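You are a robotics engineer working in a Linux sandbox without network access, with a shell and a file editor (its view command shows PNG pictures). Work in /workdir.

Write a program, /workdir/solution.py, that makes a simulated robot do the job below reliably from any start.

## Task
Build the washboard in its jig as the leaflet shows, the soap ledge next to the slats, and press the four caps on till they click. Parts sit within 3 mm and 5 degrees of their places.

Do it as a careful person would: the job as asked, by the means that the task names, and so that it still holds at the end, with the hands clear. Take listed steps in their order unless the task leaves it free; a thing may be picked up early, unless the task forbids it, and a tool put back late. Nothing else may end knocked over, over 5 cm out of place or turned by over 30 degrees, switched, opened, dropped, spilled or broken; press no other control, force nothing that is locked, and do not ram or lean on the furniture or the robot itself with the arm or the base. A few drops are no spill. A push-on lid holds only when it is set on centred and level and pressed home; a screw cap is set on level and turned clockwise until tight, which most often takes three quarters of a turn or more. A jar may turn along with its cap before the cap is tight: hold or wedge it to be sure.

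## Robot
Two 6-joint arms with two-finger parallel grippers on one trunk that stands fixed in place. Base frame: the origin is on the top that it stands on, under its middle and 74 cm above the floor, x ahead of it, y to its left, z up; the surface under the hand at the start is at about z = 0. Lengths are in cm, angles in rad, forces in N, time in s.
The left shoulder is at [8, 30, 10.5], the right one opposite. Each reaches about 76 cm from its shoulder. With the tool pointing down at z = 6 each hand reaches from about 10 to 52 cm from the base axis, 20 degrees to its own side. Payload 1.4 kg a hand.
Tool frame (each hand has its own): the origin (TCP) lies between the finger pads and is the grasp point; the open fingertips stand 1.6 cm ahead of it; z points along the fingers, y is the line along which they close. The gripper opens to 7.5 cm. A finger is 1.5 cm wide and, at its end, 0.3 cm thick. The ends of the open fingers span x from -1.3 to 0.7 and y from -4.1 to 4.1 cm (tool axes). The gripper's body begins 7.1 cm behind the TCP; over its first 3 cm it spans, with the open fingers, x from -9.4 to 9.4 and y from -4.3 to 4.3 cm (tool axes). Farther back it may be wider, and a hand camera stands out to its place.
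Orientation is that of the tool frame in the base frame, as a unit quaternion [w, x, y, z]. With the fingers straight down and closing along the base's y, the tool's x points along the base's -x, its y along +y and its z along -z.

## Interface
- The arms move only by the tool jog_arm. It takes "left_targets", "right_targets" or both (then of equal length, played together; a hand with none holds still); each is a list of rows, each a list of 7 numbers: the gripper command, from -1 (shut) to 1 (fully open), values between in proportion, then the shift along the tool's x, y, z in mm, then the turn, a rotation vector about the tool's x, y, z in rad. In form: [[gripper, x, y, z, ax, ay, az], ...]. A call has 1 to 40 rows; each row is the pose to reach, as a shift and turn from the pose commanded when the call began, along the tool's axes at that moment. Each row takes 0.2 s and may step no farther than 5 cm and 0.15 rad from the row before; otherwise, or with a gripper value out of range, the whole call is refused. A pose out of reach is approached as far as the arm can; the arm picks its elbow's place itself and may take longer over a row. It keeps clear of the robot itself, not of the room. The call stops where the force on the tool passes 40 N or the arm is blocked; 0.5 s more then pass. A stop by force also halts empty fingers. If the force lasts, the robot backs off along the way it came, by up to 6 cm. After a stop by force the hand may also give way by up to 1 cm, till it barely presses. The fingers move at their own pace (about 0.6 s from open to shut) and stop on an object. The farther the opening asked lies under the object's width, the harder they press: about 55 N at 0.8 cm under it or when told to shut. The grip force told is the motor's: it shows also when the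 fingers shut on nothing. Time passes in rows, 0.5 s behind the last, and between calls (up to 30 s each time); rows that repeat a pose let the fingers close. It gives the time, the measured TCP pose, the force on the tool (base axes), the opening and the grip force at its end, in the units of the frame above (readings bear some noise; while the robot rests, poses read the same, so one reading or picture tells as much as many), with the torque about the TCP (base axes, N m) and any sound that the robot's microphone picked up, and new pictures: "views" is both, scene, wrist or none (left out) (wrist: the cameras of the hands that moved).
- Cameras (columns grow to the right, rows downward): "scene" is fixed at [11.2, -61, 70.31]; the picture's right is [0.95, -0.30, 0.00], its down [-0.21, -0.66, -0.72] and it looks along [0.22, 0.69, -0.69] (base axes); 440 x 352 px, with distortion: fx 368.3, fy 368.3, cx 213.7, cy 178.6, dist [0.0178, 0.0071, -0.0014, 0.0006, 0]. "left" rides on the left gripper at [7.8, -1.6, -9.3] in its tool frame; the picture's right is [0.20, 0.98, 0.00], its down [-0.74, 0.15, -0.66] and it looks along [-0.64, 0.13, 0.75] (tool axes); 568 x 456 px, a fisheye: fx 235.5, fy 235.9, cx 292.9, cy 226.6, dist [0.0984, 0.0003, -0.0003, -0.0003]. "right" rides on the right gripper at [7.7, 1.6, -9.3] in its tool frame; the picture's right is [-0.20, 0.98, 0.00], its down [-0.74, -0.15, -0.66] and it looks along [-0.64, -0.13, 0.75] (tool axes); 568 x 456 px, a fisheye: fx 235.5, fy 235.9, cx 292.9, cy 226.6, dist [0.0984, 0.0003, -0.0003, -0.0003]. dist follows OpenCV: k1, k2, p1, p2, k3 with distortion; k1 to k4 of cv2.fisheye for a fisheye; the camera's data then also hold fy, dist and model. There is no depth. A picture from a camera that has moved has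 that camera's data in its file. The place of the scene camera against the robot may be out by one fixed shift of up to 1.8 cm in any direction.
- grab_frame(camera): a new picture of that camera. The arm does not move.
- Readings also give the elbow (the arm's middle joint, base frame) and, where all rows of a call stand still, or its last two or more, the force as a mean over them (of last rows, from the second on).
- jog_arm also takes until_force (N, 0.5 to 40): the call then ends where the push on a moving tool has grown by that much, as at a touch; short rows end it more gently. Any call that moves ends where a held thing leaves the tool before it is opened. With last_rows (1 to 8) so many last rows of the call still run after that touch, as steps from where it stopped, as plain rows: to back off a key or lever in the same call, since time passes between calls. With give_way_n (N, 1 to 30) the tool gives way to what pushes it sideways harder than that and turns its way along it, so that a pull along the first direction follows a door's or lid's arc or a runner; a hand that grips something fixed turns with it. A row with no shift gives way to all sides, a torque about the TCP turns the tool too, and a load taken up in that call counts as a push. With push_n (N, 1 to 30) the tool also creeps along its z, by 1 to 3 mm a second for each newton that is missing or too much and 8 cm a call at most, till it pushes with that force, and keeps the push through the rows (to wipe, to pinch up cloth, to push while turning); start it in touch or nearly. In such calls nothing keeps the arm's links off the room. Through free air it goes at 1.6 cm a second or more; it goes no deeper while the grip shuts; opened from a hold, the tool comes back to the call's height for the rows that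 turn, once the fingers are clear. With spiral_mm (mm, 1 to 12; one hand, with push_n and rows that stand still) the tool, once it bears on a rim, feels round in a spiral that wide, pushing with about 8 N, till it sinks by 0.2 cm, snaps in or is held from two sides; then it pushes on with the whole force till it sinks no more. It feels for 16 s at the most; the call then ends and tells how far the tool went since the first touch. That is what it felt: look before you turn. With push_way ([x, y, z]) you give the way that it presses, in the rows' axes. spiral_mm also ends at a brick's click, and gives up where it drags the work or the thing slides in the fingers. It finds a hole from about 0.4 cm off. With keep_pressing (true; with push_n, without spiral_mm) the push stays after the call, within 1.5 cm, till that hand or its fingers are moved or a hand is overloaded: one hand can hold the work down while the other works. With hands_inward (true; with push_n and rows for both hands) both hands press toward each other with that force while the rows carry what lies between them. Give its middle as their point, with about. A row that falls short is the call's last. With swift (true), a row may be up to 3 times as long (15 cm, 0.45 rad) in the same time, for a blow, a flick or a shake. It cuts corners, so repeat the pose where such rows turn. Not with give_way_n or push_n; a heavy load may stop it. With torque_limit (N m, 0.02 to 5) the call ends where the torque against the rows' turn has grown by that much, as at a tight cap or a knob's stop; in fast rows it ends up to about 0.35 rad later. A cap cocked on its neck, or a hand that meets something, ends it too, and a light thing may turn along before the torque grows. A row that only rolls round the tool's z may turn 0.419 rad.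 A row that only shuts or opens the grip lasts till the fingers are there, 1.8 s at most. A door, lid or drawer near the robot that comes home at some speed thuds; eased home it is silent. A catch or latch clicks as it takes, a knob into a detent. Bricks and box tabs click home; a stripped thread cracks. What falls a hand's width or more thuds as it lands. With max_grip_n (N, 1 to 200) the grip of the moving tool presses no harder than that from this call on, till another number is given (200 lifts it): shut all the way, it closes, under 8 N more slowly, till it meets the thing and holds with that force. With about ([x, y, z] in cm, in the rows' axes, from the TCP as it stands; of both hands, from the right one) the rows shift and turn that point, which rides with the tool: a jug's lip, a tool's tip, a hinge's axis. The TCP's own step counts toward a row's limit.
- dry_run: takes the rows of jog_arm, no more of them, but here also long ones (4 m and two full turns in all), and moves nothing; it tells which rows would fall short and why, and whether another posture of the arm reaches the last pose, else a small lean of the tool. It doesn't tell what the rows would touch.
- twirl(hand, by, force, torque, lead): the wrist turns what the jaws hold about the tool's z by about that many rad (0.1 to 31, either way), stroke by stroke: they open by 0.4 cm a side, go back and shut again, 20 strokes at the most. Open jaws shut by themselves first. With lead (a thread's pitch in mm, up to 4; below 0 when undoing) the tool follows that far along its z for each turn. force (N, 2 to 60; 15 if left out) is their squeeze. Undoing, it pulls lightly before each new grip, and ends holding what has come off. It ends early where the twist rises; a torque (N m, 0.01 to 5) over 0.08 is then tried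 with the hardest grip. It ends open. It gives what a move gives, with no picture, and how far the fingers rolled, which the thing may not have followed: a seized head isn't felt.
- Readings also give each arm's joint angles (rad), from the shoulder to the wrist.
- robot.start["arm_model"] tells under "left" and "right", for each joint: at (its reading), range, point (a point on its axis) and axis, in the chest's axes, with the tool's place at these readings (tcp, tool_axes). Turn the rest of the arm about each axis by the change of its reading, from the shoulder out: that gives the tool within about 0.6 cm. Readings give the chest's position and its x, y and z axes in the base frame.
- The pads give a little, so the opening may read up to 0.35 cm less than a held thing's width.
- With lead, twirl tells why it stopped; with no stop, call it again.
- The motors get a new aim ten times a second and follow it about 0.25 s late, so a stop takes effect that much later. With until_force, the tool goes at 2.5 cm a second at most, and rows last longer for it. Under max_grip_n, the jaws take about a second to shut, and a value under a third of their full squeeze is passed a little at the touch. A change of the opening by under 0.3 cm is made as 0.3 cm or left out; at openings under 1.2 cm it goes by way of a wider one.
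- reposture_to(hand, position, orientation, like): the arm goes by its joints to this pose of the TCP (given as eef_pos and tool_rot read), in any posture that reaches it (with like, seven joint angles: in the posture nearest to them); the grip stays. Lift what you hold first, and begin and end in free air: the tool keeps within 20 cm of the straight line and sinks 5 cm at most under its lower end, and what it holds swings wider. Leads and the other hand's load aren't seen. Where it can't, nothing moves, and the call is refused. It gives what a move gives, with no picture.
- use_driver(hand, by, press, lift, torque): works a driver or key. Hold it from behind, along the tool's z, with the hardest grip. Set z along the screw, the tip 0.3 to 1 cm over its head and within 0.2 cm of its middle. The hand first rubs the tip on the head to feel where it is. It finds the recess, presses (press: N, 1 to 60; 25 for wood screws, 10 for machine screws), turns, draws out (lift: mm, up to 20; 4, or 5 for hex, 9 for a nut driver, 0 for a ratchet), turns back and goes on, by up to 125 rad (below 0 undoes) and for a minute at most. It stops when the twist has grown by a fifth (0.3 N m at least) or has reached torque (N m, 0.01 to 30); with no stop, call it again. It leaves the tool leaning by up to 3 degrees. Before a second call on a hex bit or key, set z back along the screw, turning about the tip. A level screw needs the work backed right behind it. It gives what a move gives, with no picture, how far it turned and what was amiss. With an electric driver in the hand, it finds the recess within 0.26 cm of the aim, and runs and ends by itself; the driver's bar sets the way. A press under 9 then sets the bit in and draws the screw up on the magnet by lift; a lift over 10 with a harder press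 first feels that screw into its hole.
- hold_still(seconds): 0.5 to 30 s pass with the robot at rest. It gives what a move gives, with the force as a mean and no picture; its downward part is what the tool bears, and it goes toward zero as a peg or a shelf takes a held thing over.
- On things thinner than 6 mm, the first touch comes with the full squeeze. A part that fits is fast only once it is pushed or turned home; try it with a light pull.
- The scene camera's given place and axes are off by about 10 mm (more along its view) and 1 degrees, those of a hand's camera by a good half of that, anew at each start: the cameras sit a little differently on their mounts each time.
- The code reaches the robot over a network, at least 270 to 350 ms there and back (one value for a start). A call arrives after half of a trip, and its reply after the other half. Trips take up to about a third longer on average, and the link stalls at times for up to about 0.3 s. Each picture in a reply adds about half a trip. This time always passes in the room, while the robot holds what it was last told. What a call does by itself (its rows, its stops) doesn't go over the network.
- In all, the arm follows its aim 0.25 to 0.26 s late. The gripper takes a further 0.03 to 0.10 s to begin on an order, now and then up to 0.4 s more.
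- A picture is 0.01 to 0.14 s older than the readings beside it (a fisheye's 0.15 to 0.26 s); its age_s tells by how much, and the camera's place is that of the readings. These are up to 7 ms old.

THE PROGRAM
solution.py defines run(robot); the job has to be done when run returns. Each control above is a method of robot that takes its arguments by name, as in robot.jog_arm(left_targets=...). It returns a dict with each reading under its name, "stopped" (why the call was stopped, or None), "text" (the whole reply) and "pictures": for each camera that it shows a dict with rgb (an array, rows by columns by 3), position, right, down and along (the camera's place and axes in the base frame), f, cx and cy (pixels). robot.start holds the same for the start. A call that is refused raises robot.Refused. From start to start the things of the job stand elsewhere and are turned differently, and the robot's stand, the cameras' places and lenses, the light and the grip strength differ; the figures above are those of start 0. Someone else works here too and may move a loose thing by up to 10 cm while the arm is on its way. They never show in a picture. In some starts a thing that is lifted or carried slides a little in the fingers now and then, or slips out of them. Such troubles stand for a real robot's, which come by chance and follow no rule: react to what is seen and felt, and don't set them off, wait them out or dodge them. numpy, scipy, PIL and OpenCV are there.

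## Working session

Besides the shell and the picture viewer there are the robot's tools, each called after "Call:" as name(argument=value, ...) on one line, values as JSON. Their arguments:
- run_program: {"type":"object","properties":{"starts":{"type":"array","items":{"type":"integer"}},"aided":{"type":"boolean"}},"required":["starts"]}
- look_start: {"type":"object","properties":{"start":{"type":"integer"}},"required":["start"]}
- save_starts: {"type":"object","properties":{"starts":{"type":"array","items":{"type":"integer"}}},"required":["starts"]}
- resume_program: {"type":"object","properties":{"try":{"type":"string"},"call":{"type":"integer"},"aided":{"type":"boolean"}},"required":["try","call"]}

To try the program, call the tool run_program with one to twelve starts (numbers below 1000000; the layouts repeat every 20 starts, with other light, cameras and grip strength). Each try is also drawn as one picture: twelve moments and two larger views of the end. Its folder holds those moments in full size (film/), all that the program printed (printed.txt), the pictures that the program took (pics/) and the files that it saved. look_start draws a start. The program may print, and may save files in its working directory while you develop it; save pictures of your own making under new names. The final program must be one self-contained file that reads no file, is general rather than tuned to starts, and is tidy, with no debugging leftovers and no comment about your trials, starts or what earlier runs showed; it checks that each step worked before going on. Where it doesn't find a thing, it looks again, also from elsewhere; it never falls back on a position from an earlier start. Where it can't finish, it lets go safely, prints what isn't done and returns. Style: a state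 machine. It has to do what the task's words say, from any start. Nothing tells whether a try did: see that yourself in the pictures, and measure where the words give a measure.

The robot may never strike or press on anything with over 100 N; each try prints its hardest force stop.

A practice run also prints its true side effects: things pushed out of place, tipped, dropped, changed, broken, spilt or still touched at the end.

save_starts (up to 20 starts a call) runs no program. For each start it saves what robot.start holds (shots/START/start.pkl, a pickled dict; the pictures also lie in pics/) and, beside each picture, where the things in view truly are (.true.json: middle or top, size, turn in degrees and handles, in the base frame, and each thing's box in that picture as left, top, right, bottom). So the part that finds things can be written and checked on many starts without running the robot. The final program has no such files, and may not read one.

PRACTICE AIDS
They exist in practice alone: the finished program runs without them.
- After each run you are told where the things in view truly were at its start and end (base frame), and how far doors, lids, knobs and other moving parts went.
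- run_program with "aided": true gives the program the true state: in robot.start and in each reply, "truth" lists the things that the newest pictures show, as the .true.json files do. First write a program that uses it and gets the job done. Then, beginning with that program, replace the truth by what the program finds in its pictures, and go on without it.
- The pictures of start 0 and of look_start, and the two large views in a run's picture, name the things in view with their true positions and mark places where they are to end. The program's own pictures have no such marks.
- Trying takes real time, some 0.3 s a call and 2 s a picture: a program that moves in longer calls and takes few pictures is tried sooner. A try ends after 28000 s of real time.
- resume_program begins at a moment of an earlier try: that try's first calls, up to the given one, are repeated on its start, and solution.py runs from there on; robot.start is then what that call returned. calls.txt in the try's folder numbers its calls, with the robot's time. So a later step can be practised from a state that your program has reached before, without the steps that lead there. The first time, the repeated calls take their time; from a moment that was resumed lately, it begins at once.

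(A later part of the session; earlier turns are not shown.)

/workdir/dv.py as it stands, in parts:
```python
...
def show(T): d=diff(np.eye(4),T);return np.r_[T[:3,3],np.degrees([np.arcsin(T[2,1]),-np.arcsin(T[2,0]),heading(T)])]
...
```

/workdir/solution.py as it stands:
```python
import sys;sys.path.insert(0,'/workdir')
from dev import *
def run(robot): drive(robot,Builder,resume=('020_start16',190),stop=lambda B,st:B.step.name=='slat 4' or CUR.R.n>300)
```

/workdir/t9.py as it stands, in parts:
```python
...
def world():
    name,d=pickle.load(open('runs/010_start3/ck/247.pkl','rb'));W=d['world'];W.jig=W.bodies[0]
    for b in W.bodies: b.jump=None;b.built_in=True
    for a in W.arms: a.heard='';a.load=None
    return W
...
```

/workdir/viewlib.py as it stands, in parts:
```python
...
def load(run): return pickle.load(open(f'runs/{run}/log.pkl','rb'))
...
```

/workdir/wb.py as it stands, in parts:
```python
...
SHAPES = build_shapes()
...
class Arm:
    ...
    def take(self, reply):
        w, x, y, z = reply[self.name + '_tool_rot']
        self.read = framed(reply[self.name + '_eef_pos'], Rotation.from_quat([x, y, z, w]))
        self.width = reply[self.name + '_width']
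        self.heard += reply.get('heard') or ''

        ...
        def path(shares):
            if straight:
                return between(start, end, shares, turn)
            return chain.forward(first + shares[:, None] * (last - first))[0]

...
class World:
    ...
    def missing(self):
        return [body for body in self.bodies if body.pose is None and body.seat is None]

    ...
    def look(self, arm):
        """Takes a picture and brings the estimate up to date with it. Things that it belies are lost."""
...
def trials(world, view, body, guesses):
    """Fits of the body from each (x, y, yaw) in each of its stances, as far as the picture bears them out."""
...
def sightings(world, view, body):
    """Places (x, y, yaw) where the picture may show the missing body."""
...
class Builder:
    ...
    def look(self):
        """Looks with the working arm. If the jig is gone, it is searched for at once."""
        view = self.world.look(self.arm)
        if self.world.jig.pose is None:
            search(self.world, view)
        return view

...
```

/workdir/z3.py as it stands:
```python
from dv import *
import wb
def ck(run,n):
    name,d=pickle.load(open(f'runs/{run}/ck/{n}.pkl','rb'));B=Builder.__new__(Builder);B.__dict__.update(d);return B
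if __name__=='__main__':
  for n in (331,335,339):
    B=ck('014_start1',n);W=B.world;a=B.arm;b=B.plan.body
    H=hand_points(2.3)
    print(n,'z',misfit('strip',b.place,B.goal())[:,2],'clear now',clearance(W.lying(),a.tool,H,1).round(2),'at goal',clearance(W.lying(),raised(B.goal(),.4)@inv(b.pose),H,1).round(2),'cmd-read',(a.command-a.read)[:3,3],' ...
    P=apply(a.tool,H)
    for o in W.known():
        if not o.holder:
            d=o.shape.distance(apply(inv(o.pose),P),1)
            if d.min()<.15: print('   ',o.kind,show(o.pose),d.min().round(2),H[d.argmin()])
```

View /workdir/v/a.png

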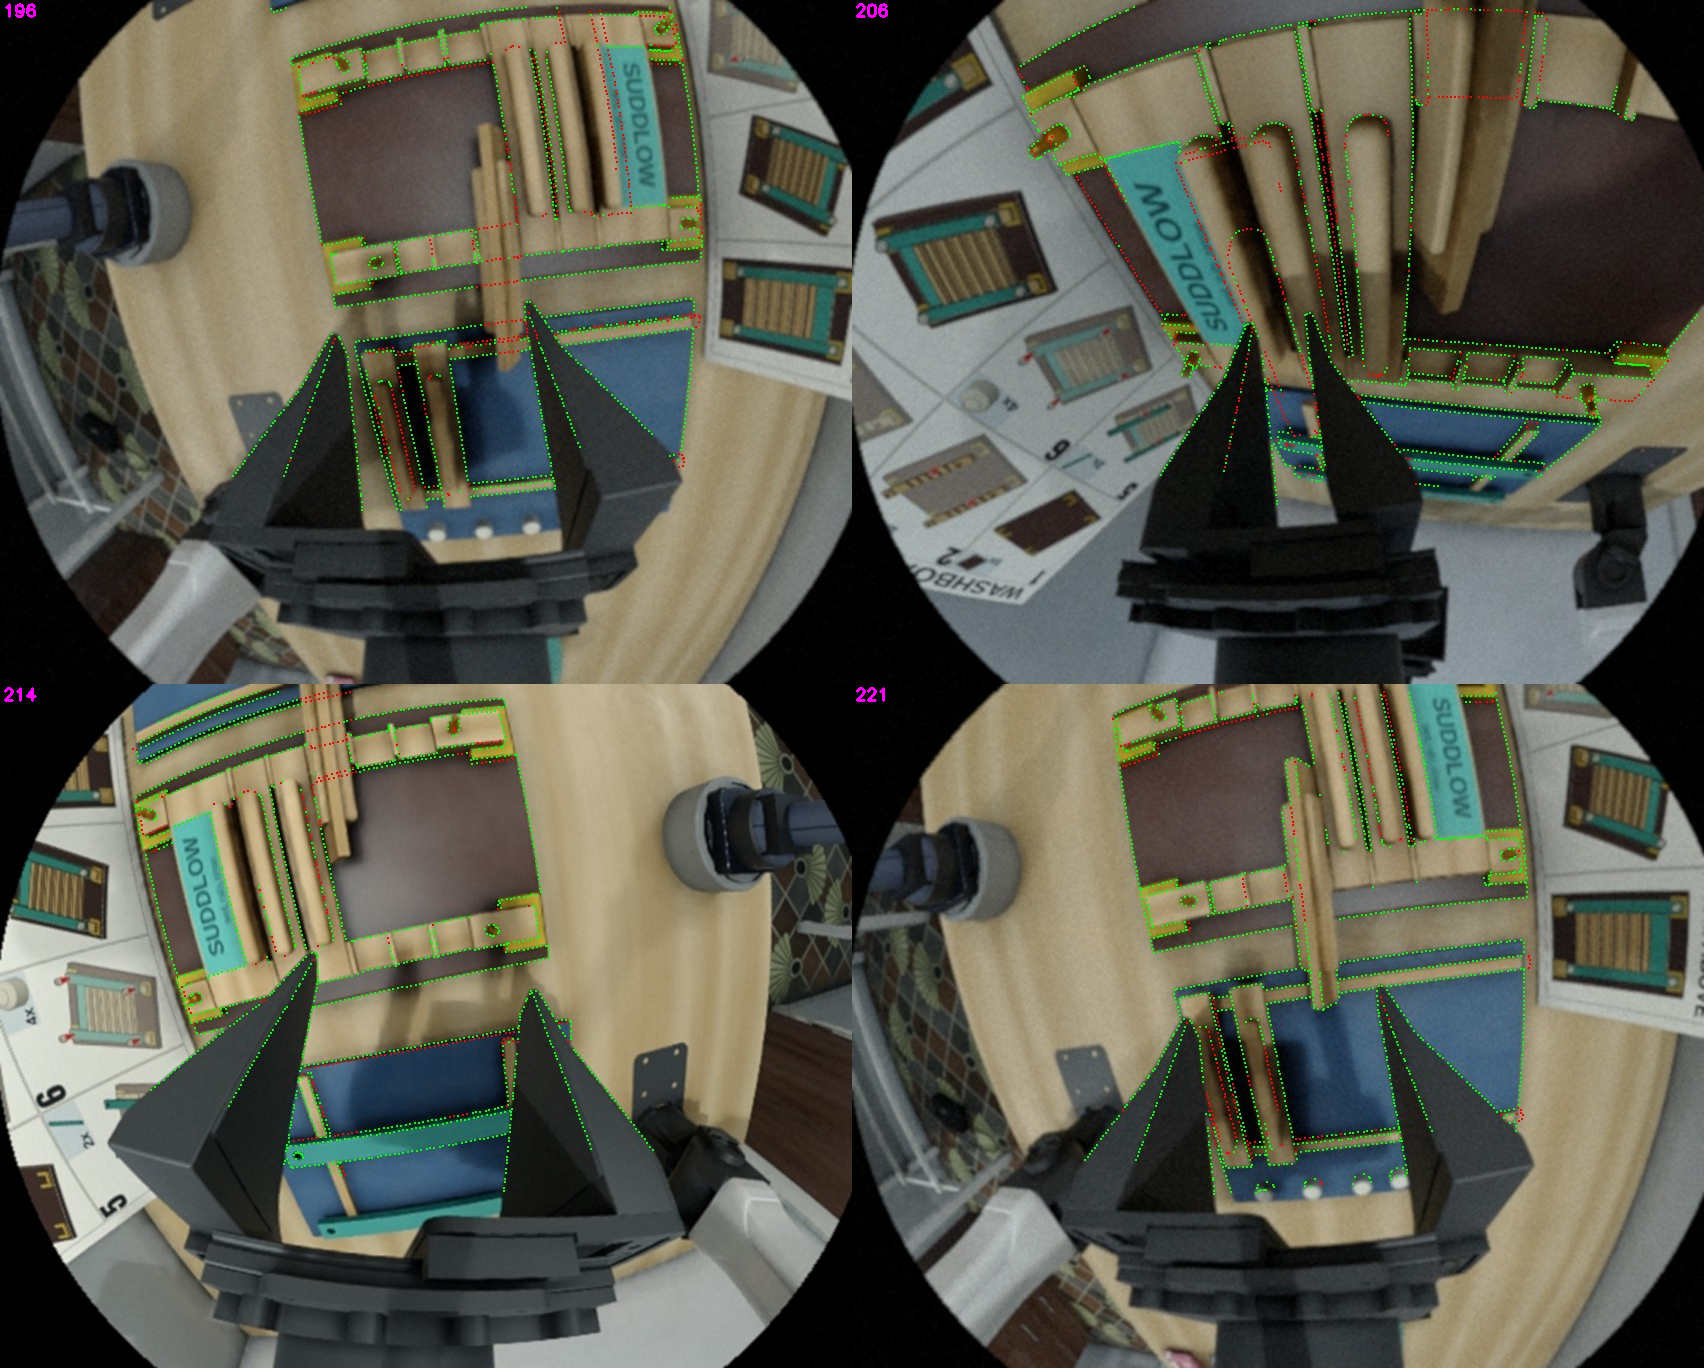

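```bash
cd /workdir && cat > rp.py <<'E'
"""replay helpers: view(run,n) gives the builder and the view of look n, with the world as it was before the search"""
import sys,glob,os
from z3 import *
class R1:
    def __init__(s,r): s.r=r
    def grab_frame(s,camera): return s.r
LOGS={}
def at(run,n):
    if run not in LOGS: LOGS[run]=pickle.load(open(f'runs/{run}/log.pkl','rb'))
    L=LOGS[run];cks=sorted(int(os.path.basename(f)[:-4]) for f in glob.glob(f'runs/{run}/ck/*.pkl'));off=cks[0]
    c=max(c for c in cks if c<n);B=ck(run,c)
    for b in B.world.bodies: b.shape=SHAPES[b.kind]
    for m in range(c+1,n):
        if L[m-off][0]!='grab_frame':
            for a in B.world.arms: a.take(L[m-off][2])
    name,kw,r=L[n-off];arm=B.world.arms[kw['camera']=='right'];arm.robot=R1(r)
    return B,B.world.look(arm)
def line(f): return '%s %s news %d s%.2f m%.1f all %d s%.2f m%.1f paints %.2f'%(f.kind,show(f.pose).round(1),f.news.size,f.news.support,f.news.merit,f.match.size,f.match.support,f.match.merit,f.paints)+(' cover %d s%.2f'%(f.covered.size,f.covered.support) if hasattr(f,'covered') else '')
if __name__=='__main__':
    B,view=at(sys.argv[1],int(sys.argv[2]));W=B.world
    for b in {b.kind:b for b in W.missing()[::-1]}.values():
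        for s in sightings(W,view,b):
            t=time.time();fits=trials(W,view,b,[s]);print('sight',b.kind,np.round(s*[1,1,57.3],1),'%.1fs'%(time.time()-t))
            for f in sorted(fits,key=lambda f:-f.news.merit)[:3]: print('   ',line(f))
E
sed -i 's/  *\]/]/' /dev/null; python rp.py 023_start16 196 | sed 's/  */ /g';python rp.py 023_start16 221 | sed 's/  */ /g'
```

```text
sight slat [ 39.4 -2.1 -90. ] 0.3s
 slat [ 39.7 -2.4 5. 18.5 0.6 -90.7] news 102 s0.56 m1.0 all 148 s0.52 m-4.2 paints 0.47
sight slat [ 39.4 -3.8 -90. ] 0.3s
 slat [ 39.6 -2.8 5. 18. 1. -90.6] news 104 s0.55 m-0.3 all 156 s0.53 m-3.1 paints 0.66
 slat [39. -4. 5.8 53.9 1.3 91.3] news 73 s0.52 m-2.4 all 78 s0.52 m-2.3 paints 0.58
sight slat [31.9 -8.8 86. ] 0.3s
sight slat [31.8 -9.3 86. ] 0.3s
 slat [ 31.1 -9.5 3.7 88.1 0.2 -86.8] news 55 s0.65 m5.5 all 64 s0.66 m7.2 paints 0.66
 slat [ 31.8 -10.1 2.9 -0. 1.1 86.6] news 67 s0.62 m4.6 all 94 s0.58 m3.1 paints 0.73
 slat [ 32.4 -9.6 4. -62. 0.8 -95.2] news 72 s0.60 m3.4 all 85 s0.60 m4.2 paints 0.60
sight slat [32.1 -7.1 86. ] 0.3s
sight slat [32.1 -5.3 86. ] 0.3s
 slat [ 32.8 -5.1 3.5 -86.2 3.6 158.5] news 58 s0.53 m-1.3 all 68 s0.52 m-2.0 paints 0.68
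 slat [ 32.1 -5.5 3.8 88.5 0.8 -59.4] news 54 s0.52 m-1.9 all 64 s0.50 m-3.2 paints 0.72sed: couldn't edit /dev/null: not a regular file
```

```bash
cd /workdir && wc -l src/*.py && cat build.sh && cat src/p1.py
```

```text
  259 src/p1.py
  193 src/p2.py
   85 src/p3.py
  169 src/p4.py
  459 src/p5.py
  225 src/p6.py
  383 src/p7.py
 1773 total
#!/bin/bash
# wb.py: the program as a module; solution.py: the program itself, or the given dev script
cd /workdir; cat src/p[0-9].py > wb.py; cat ${1:-wb.py} > solution.py
"""Builds the washboard in its jig, guided by the hand cameras.

Every part has a solid model. The models' edges are matched to each picture, and a Kalman filter keeps
the places of the parts together with the errors of the arms' readings. A state machine takes the parts
in the leaflet's order: find, grip, carry, seat, let go, check.

Lengths are in cm and angles in rad. A pose is a 4 x 4 matrix. A twist is a shift and a rotation vector
in a pose's own axes. The x axis of a long part runs along it, and its origin is on its underside.
"""
import functools
import itertools
from types import SimpleNamespace

import cv2
import numpy as np
from scipy.fft import irfft2, rfft2
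from scipy.ndimage import gaussian_filter1d
from scipy.optimize import linprog
from scipy.spatial import ConvexHull
from scipy.spatial.transform import Rotation

DEG = np.pi / 180


# ---------------------------------------------------------------- poses

def step(twist):
    """The pose, or stack of poses, that a twist leads to."""
    twist = np.asarray(twist, float)
    out = np.zeros(twist.shape[:-1] + (4, 4))
    turns = Rotation.from_rotvec(twist[..., 3:].reshape(-1, 3).copy()).as_matrix()
    out[..., :3, :3] = turns.reshape(twist.shape[:-1] + (3, 3))
    out[..., :3, 3] = twist[..., :3]
    out[..., 3, 3] = 1
    return out


def pose(x=0., y=0., z=0., roll=0., pitch=0., yaw=0.):
    """The pose of a shift and a rotation vector; arrays give a stack of poses."""
    return step(np.stack(np.broadcast_arrays(x, y, z, roll, pitch, yaw), -1))


def framed(position, rotation):
    return step(np.r_[position, rotation.as_rotvec()])


def inv(frame):
    return np.linalg.inv(frame)


def diff(first, second):
    """The twist that leads from the first pose to the second."""
    between = inv(first) @ second
    turns = Rotation.from_matrix(between[..., :3, :3].reshape(-1, 3, 3)).as_rotvec()
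    return np.concatenate([between[..., :3, 3], turns.reshape(between.shape[:-2] + (3,))], -1)


def apply(frame, points):
    return np.asarray(points, float) @ frame[..., :3, :3].swapaxes(-1, -2) + frame[..., None, :3, 3]


def adjoint(frame):
    """The matrix that takes a twist from the frame's own axes to those it is given in."""
    turn = frame[:3, :3]
    return np.block([[turn, np.cross(frame[:3, 3], turn.T).T], [np.zeros((3, 3)), turn]])


def heading(frame):
    """The angle of the frame about the vertical, told by its y axis."""
    return np.arctan2(-frame[..., 0, 1], frame[..., 1, 1])


def course(frame):
    """The angle of the frame about the vertical, told by its x axis, so that it holds for a rolled part."""
    return np.arctan2(frame[1, 0], frame[0, 0])


def wrap(angle):
    return (angle + np.pi) % (2 * np.pi) - np.pi


def level_axes(frame):
    """The matrix that takes a twist to the frame's own axes from level ones of the same course."""
    return adjoint(inv(frame) @ pose(*frame[:3, 3], yaw=course(frame)))


def raised(frame, height):
    return pose(z=height) @ frame


def drawn_up(tool, distance):
    """The tool's pose when it is drawn up in the plane of its pads."""
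    way = np.eye(3)[2] - tool[2, 1] * tool[:3, 1]
    return pose(*distance * way / np.linalg.norm(way)) @ tool


def grid(*values):
    """All combinations of the values, one array for each argument."""
    return [column.ravel() for column in np.meshgrid(*values, indexing='ij')]


DOWN = pose(pitch=np.pi)
HALF_TURN = pose(yaw=np.pi)


# ---------------------------------------------------------------- solid models

PAINTS = dict(table=(150, 136, 104), wood=(150, 131, 96), blue=(46, 67, 88), teal=(66, 126, 121),
              mint=(70, 140, 134), plate=(82, 66, 60), yellow=(172, 149, 46), brass=(150, 118, 36),
              white=(195, 196, 188), black=(42, 44, 44), hole=(8, 16, 16))
PAINT = {name: number for number, name in enumerate(PAINTS)}


def tone(rgb):
    return np.log(np.maximum(rgb, 0) + 12)


COLOURS = np.array(list(PAINTS.values()), float)
TONES = tone(COLOURS)


def box(xs, ys, zs):
    return np.array(list(itertools.product(xs, ys, zs)), float)


def both(size):
    return -size, size


def lathe(x, y, profile, sides=12):
    """A round piece about the vertical through (x, y), from (radius, height) pairs."""
    angle = np.arange(sides) * 2 * np.pi / sides
    rim = np.c_[np.cos(angle), np.sin(angle), np.zeros(sides)] * 2 / (1 + np.cos(np.pi / sides))
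    return np.vstack([rim * radius + (x, y, z) for radius, z in profile])


def bar(xs, ys, zs, radius):
    """A box whose upright and upper edges are rounded."""
    points = []
    for (x, sx), (y, sy) in itertools.product(zip(xs, (-1, 1)), zip(ys, (-1, 1))):
        core = np.array([x - sx * radius, y - sy * radius, zs[1] - radius])
        for around, up in zip(*grid(np.linspace(0, np.pi / 2, 4), np.linspace(0, np.pi / 2, 4))):
            way = np.array([sx * np.cos(around) * np.cos(up), sy * np.sin(around) * np.cos(up), np.sin(up)])
            points.append(core + radius * way)
            if up == 0:
                points.append([*points[-1][:2], zs[0]])
    return np.unique(np.round(points, 9), axis=0)


class Shape:
    """Convex pieces, each given as (corners, paint, weight of its edges), with points along their edges."""

    def __init__(self, pieces):
        self.pieces, rows = [], []
        for corners, paint, weight in pieces:
            hull = ConvexHull(corners)
            _, first, face = np.unique(hull.equations.round(5) + 0., axis=0, return_index=True, return_inverse=True)
            planes = hull.equations[first]
            self.pieces.append((planes, PAINT[paint], corners.min(0), corners.max(0)))
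            for (a, m), b in np.ndenumerate(hull.neighbors):
                if face[a] < face[b]:
                    start, end = corners[np.delete(hull.simplices[a], m)]
                    length = np.linalg.norm(end - start)
                    count = max(1, round(length / 0.12))
                    same = np.r_[(end - start) / length, planes[face[a], :3], planes[face[b], :3],
                                 length / count, weight]
                    rows.append(np.c_[np.linspace(start, end, 2 * count + 1)[1::2], np.tile(same, (count, 1))])
        rows = np.vstack(rows)
        self.points, self.tangent, self.normal_a, self.normal_b = np.split(rows[:, :12], 4, axis=1)
        self.length, self.weight = rows[:, 12], rows[:, 13]
        self.sharp = (self.normal_a * self.normal_b).sum(1) < 0.75
        self.low = np.min([piece[2] for piece in self.pieces], 0)
        self.high = np.max([piece[3] for piece in self.pieces], 0)
        self.outline = self.points[np.unique((self.points / 0.6).round(), axis=0, return_index=True)[1]]

    def distance(self, points, limit):
        """About how far the points, in the shape's axes, lie outside it, up to the limit."""
        out = np.full(len(points), float(limit))
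        near = np.flatnonzero(((points > self.low - limit) & (points < self.high + limit)).all(1))
        for planes, _, low, high in self.pieces:
            close = near[((points[near] > low - limit) & (points[near] < high + limit)).all(1)]
            out[close] = np.minimum(out[close], (points[close] @ planes[:, :3].T + planes[:, 3]).max(1))
        return out


STILE_Y = 7.3
STUD_X = (-10.4, 12.8)
SLAT_X = (4.3, 1.3, -1.7, -4.7, -7.7)
NAME_X = 8.75
PLATE_TOP, NOTCH_FLOOR, STILE_TOP, STRIP_TOP, STUD_TOP = 1.8, 2.6, 3.4, 4.3, 5.1
KEEL = 5.9
CAP_RADIUS, CAP_HALF = 0.9, 0.75


def build_shapes():
    jig = [(box(both(15.25), both(10.47), (0, 1.7)), 'plate', 1)]
    for end, y in itertools.product((-1, 1), both(STILE_Y)):
        jig.append((box((end * 14.07, end * 14.8), (y - 1.98, y + 1.98), (1.7, 2.55)), 'yellow', 1))
        jig += [(box((end * 11.64, end * 14.07), (y + side * 1.26, y + side * 1.98), (1.7, 2.55)), 'yellow', 1)
                for side in (-1, 1)]
    blocks = [(-14, -9.06), (11.52, 14)] + [(x + 1.345, x + 1.655) for x in SLAT_X]
    stile = [(box(both(14), both(1.2), (0, 0.63)), 'wood', 1)]
    stile += [(box(xs, both(1.2), (0.63, 1.48)), 'wood', 1) for xs in blocks]
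    for x in STUD_X:
        stile.append((lathe(x, 0, [(0.385, 1.48), (0.385, 2.3), (0.26, 2.42)]), 'brass', 1))
        stile.append((lathe(x, 0, [(0.26, 2.42), (0.26, 3.13), (0.16, 3.25)]), 'brass', 1))
    strip = [(box(both(12.8), both(1.2), (0, 0.85)), 'teal', 1)]
    strip += [(lathe(x, 0, [(0.45, 0.848), (0.45, 0.852)], 16), 'hole', 1) for x in both(11.6)]
    slat = [(box(both(8.5), both(1.3), (0, 0.71)), 'wood', 1),
            (bar(both(5.94), both(0.59), (0.71, 2.09), 0.46), 'wood', 0.5),
            (box(both(KEEL), both(1), (-0.5, 0)), 'wood', 0)]
    name = [(box(both(8.5), both(2.7), (0, 0.71)), 'wood', 1),
            (bar(both(5.93), (-2.53, -1.45), (0.71, 2.05), 0.36), 'wood', 0.5),
            (box(both(KEEL), both(2.4), (-0.5, 0)), 'wood', 0),
            (box(both(5.89), (-1.06, 2.55), (0.71, 0.714)), 'mint', 1)]
    dome = [(CAP_RADIUS, -CAP_HALF), (CAP_RADIUS, 0.45), (0.63, 0.603), (0.315, 0.713)]
    cap = [(lathe(0, 0, dome, 20), 'white', 1), (lathe(0, 0, [(0.3, -0.752), (0.3, -0.748)]), 'black', 1)]
    stile_board = [(box(both(15), both(10.5), (0, 0.63)), 'blue', 1)]
    stile_board += [(box((x - 0.48, x + 0.48), both(10), (0.63, 1.48)), 'wood', 0.4) for x in both(9.03)]
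    slat_board = [(box(both(15), both(12), (0, 0.65)), 'blue', 1)]
    slat_board += [(box((-14.3, 15.05), (y - 0.47, y + 0.47), (0.65, 1.5)), 'wood', 0.4) for y in (-4.3, 10.3)]
    slat_board += [(lathe(x, -9.8, [(0.18, 0.65), (0.18, 1.1)], 8), 'wood', 0) for x in (-11, -6, -1, 4)]
    pieces = {'jig': jig, 'stile board': stile_board, 'slat board': slat_board, 'stile': stile,
              'name board': name, 'slat': slat, 'strip': strip, 'cap': cap}
    return {kind: Shape(parts) for kind, parts in pieces.items()}


def finger_shape(side):
    """A finger in the tool's axes, with its pad at y = 0."""
    levels = [box((0.7, far), (side * inner, side * outer), [z]) for z, far, inner, outer in
              ((1.6, -0.51, 0, 0.26), (-1.09, -2.84, 0.07, 0.74), (-4.7, -6.1, 0.31, 2.24), (-6.1, -6.1, 0.31, 2.5))]
    return Shape([(np.vstack(levels[i:i + 2]), 'black', weight) for i, weight in enumerate((1, 1, 0))])


SHAPES = build_shapes()
SURROUNDINGS = Shape([(np.vstack([box((16.3, 50), both(30), [0]), box((34, 50), both(30), [30])]), 'white', 0),
                      (box(both(50), (55, 60), (0, 50)), 'white', 0),
                      (box(both(50), (-90, -50), (0, 6)), 'white', 0)])
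FINGERS = {side: finger_shape(side) for side in (-1, 1)}
PALM = Shape([(box((-5.5, 1.0), both(4.6), (-9, -5.9)), 'black', 0),
              (box((-5, 0.9), both(6.2), (-6.9, -5.9)), 'black', 0),
              (box(both(3), both(3), (-16, -9)), 'black', 0)])
HAND_BACK = np.c_[tuple(grid(np.linspace(-9.4, 9.4, 13), np.linspace(-4.3, 4.3, 7), [-7.1]))]
HAND_CORNERS = np.r_[box((-5.5, 1), both(4.6), (-9, -5.9)), box([7.8], both(1.6), [-9.3])]
FINGER_TIP = 1.6
FULL_OPENING = 7.5


def hand_points(opening):
    """Points on the outside of the hand, in the tool's axes."""
    return np.vstack([FINGERS[side].outline + (0, side * opening / 2, 0) for side in (-1, 1)] + [HAND_BACK])


def clearance(items, frames, points, limit):
    """How far the points, carried by each of the frames, stay from the table and the items, up to the limit."""
    points = apply(frames, points)
    flat = points.reshape(-1, 3)
    distances = [shape.distance(apply(inv(frame), flat), limit) for shape, frame in items]
    return np.min(distances + [np.minimum(flat[:, 2], limit)], 0).reshape(points.shape[:-1]).min(-1)
```

```bash
cd /workdir && cat src/p2.py
```

```text
# ---------------------------------------------------------------- pictures

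CLUTTER = 0.12
SAMPLES_PER_CLUE = 6.
PROFILE_STEP = 0.5
FINE_REACH, WIDE_REACH = 4, 30


class Lens:
    """A fisheye lens."""

    def __init__(self, picture):
        self.focal = np.array([picture['f'], picture['fy']])
        self.centre = np.array([picture['cx'], picture['cy']])
        self.size = np.array(picture['rgb'].shape[1::-1])
        self.terms = np.r_[np.array(picture['dist'], float)[::-1], 1]
        self.angles = np.linspace(0, 1.7, 2000)
        self.radii = self.bend(self.angles)

    def bend(self, angle):
        return angle * np.polyval(self.terms, angle * angle)

    def project(self, points):
        across = np.hypot(points[..., 0], points[..., 1]) + 1e-12
        radius = self.bend(np.arctan2(across, points[..., 2]))
        return points[..., :2] * (radius / across)[..., None] * self.focal + self.centre

    def rays(self, pixels):
        flat = (pixels - self.centre) / self.focal
        radius = np.hypot(flat[..., 0], flat[..., 1]) + 1e-12
        angle = np.interp(radius, self.radii, self.angles)
        return np.concatenate([flat * (np.sin(angle) / radius)[..., None], np.cos(angle)[..., None]], -1)

    def shows(self, pixels, margin=4):
        inside = ((pixels > margin) & (pixels < self.size - 1 - margin)).all(-1)
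        return inside & (np.linalg.norm(pixels - self.centre, axis=-1) < 280 - margin)


def sample(image, pixels):
    columns, rows = (pixels[..., i].astype(np.float32) for i in (0, 1))
    return cv2.remap(image, columns, rows, cv2.INTER_CUBIC, borderMode=cv2.BORDER_REPLICATE)


def paint_odds(tones):
    """For each paint, how likely it is that a tone shows it, in light or shade."""
    miss = tones[..., None, :] - TONES
    light = miss.mean(-1)
    likely = np.exp(-0.5 * (3 * miss.var(-1) / 0.12 ** 2 + (light / np.where(light < 0, 0.5, 0.35)) ** 2))
    return likely / (likely.sum(-1, keepdims=True) + 0.01)


def balanced(rgb):
    """The picture without its colour cast, which is told by the paints that come nearest to its colours."""
    tones, tint = tone(rgb[::8, ::8].reshape(-1, 3).astype(float)), np.zeros(3)
    for _ in range(5):
        odds = paint_odds(tones - tint)
        tint = (odds.sum(1) @ tones - odds.sum(0) @ TONES) / (odds.sum() + 1)
        tint -= tint.mean()
    return (rgb * np.exp(-tint)).astype(np.float32)


def crosses(origin, reciprocal, low, high):
    """Which rays from the origin pass through the box."""
    a, b = (low - origin) * reciprocal, (high - origin) * reciprocal
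    leave = np.maximum(a, b).min(1)
    return (np.minimum(a, b).max(1) <= leave) & (leave > 0)


def cast(rays, items, table):
    """Depth, item number, paint and normal of what each ray from the origin meets. Items are (shape, pose)."""
    up = table[:3, 2]
    depth = np.minimum(table[:3, 3] @ up / np.minimum(rays @ up, -1e-3), 1e4)
    who, paint, normal = np.full(len(rays), -1), np.full(len(rays), PAINT['table']), np.tile(up, (len(rays), 1))
    for number, (shape, frame) in enumerate(items):
        turn = frame[:3, :3]
        origin, ways = -turn.T @ frame[:3, 3], rays @ turn + 1e-12
        near = np.flatnonzero(crosses(origin, 1 / ways, shape.low, shape.high))
        ways, reciprocal = ways[near], 1 / ways[near]
        for planes, colour, low, high in shape.pieces if len(near) else ():
            close = np.flatnonzero(crosses(origin, reciprocal, low, high))
            slope = ways[close] @ planes[:, :3].T
            meet = -(planes[:, :3] @ origin + planes[:, 3]) / slope
            enter = np.where(slope < 0, meet, -1e9)
            face, enter, leave = enter.argmax(1), enter.max(1), np.where(slope > 0, meet, 1e9).min(1)
            hit = (enter > 0) & (enter < leave) & (enter < depth[near[close]])
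            at = near[close[hit]]
            depth[at], who[at], paint[at], normal[at] = enter[hit], number, colour, planes[face[hit], :3] @ turn.T
    return depth, who, paint, normal


def edge_points(lens, shape, frame, spacing):
    """Rows of point, pixel, normal in the picture and weight along the edges that face the camera."""
    towards = inv(frame)[:3, 3] - shape.points
    a, b = (shape.normal_a * towards).sum(1) > 0, (shape.normal_b * towards).sum(1) > 0
    index = np.flatnonzero(((a != b) | (a & b & shape.sharp)) & (shape.weight > 0))
    points = apply(frame, shape.points[index])
    pixels = lens.project(points)
    along = (lens.project(points + 0.01 * shape.tangent[index] @ frame[:3, :3].T) - pixels) / 0.01
    scale = np.linalg.norm(along, axis=1) + 1e-9
    spaced = np.diff(np.floor(np.cumsum(np.minimum(scale * shape.length[index] / spacing, 1))), prepend=0) > 0
    rows = np.c_[points, pixels, -along[:, 1] / scale, along[:, 0] / scale, shape.weight[index]]
    return rows[spaced & lens.shows(pixels) & (points[:, 2] > 0.5)]


def visible_edges(lens, items, table, wanted, spacing):
    """Samples of the wanted items' edges that the picture should show, with the change of tone across each."""
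    found = [edge_points(lens, *items[number], spacing) for number in wanted]
    item, rows = np.repeat(wanted, [len(rows) for rows in found]), np.vstack(found)
    points, pixels, normals = rows[:, :3], rows[:, 3:5], rows[:, 5:7]
    rays = lens.rays(pixels + np.array([-1.6, 1.6, -0.3, 0.3])[:, None, None] * normals)
    depth, who, paint, facing = (values.reshape(4, len(rows), *values.shape[1:])
                                 for values in cast(rays.reshape(-1, 3), items, table))
    distance, spots = np.linalg.norm(points, axis=1), rays * depth[..., None]

    def one_face(a, b):
        level = np.abs(((spots[a] - spots[b]) * facing[a]).sum(1)) < 0.08
        return (paint[a] == paint[b]) & ((facing[a] * facing[b]).sum(1) > 0.8) & level

    def one_side(a, b):
        close = np.abs(depth[a] - depth[b]) < 0.06 * distance
        return one_face(a, b) | ((who[a] == who[b]) & (paint[a] == paint[b]) & close & (paint[0] != paint[1]))

    keep = (depth[2:] > 0.99 * distance - np.where(who[2:] == item, 0.3, 0.05)).all(0)
    keep &= ~one_face(0, 1) & ~one_face(2, 3) & one_side(0, 2) & one_side(1, 3)
    behind = depth[:2] > 1.01 * distance + 0.25
    upward = np.clip(facing[:2] @ table[:3, 2], -0.3, 1)
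    light = (0.42 + 0.58 * upward) * np.where(behind, 0.5 + 0.32 * upward[::-1], 1)
    tones = tone(COLOURS[paint[:2]] * light[..., None])
    change = tones[1] - tones[0]
    weight = rows[:, 7] * np.clip(np.linalg.norm(change, axis=1) / 0.5, 0.3, 1)
    doubt = np.where(((who[:2] < 0) & (depth[:2] > distance + 5)).any(0), 3., 1.)
    slope = np.stack([((lens.project(points + nudge) - pixels) * normals).sum(1) / 1e-3
                      for nudge in np.eye(3) * 1e-3], 1)
    return SimpleNamespace(item=item[keep], point=points[keep], pixel=pixels[keep], normal=normals[keep],
                           weight=weight[keep], slope=slope[keep], change=change[keep], doubt=doubt[keep])


def edge_candidates(image, edges, reach):
    """Where, within reach along each sample's normal, the picture has a fitting edge, and how well it fits."""
    offsets = np.arange(-reach - 3, reach + 3.01, PROFILE_STEP)
    line = edges.pixel[:, None] + offsets[:, None] * edges.normal[:, None]
    tangent = edges.normal[:, None, ::-1] * (1, -1)
    profile = sum(sample(image, line + k * tangent) for k in (-1, 0, 1)) / 3
    steep = np.linalg.norm(gaussian_filter1d(profile, 0.7 / PROFILE_STEP, axis=1, order=1)[:, 6:-6], axis=2)
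    tones = tone(gaussian_filter1d(profile, 0.7 / PROFILE_STEP, axis=1))
    change, expected = tones[:, 10:-2] - tones[:, 2:-10], 0.9 * edges.change[:, None]
    miss = (change - expected) / edges.doubt[:, None, None]
    tolerance = 0.05 + 0.5 * expected.std(2) + 0.1 * np.abs(change.mean(2))
    match = np.exp(-0.5 * (miss.var(2) / tolerance ** 2 + (miss.mean(2) / 0.55) ** 2))
    size = (change ** 2).sum(2)
    crest = (steep[:, 1:-1] > steep[:, :-2]) & (steep[:, 1:-1] >= steep[:, 2:])
    quality = np.where(crest, (match * size / (size + 0.04))[:, 1:-1], 0)
    best, row = np.argsort(-quality, 1)[:, :6 if reach > 8 else 3], np.arange(len(quality))[:, None]
    a, b, c = (steep[row, best + k] for k in range(3))
    fine = np.clip(0.5 * (a - c) / np.minimum(a - 2 * b + c, -1e-9), -1, 1)
    return -reach + PROFILE_STEP * (best + 1 + fine), quality[row, best]


def twist_rows(edges, chosen, frame):
    """How the chosen samples move along their normals with a twist of the frame that carries them."""
    slope, turn = edges.slope[chosen], frame[:3, :3]
    return np.c_[slope @ turn, np.cross(edges.point[chosen] - frame[:3, 3], slope) @ turn]


def anneal(rows, weight, offsets, quality, mean, root, guess, reach):
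    """Fits a state to edge candidates, from many beginnings and with an ever narrower kernel.

    The state's prior has the given mean and the covariance root @ root.T; rows @ state are the samples'
    offsets. Returns the new mean and root, and how well each sample is met.
    """
    spread = rows @ root
    size, modes = np.linalg.eigh(spread.T @ spread / len(rows))
    strong = np.flatnonzero(size > 1e-5)[-14 if reach > FINE_REACH else 0:]
    size, modes = np.sqrt(size[strong]), modes[:, strong]
    spread, offsets = spread @ modes, offsets - (rows @ mean)[:, None]
    unit = np.eye(len(size))
    first = np.linalg.solve(spread.T @ spread + unit, spread.T @ (rows @ (guess - mean)))
    beginnings = np.random.default_rng(0).normal(size=(min(48, int(reach ** 2) // 6), len(size)))
    tries = first + np.r_[np.zeros((1, len(size))), beginnings * np.minimum(1, reach / 5 / size)]
    for width in np.geomspace(0.4 * reach, max(0.7, reach / 14), 8):
        pull = quality * np.exp(-0.5 * ((offsets - (tries @ spread.T)[..., None]) / width) ** 2)
        total = pull.sum(2)
        trust = weight * total / (total + CLUTTER) / (SAMPLES_PER_CLUE * width ** 2)
        aim = (pull * offsets).sum(2) / (total + 1e-12)
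        information = (spread.T * trust[:, None]) @ spread + unit
        tries = np.linalg.solve(information, ((trust * aim) @ spread)[..., None])[..., 0]
    total = (quality * np.exp(-0.5 * ((offsets - (tries @ spread.T)[..., None]) / width) ** 2)).sum(2)
    best = np.argmax(np.log1p(total / CLUTTER) @ weight / SAMPLES_PER_CLUE - 0.5 * (tries ** 2).sum(1))
    shrink = np.linalg.cholesky(np.linalg.inv(information[best])) - unit
    return (mean + root @ (modes @ tries[best]), root + root @ modes @ shrink @ modes.T,
            total[best] / (total[best] + CLUTTER))
```

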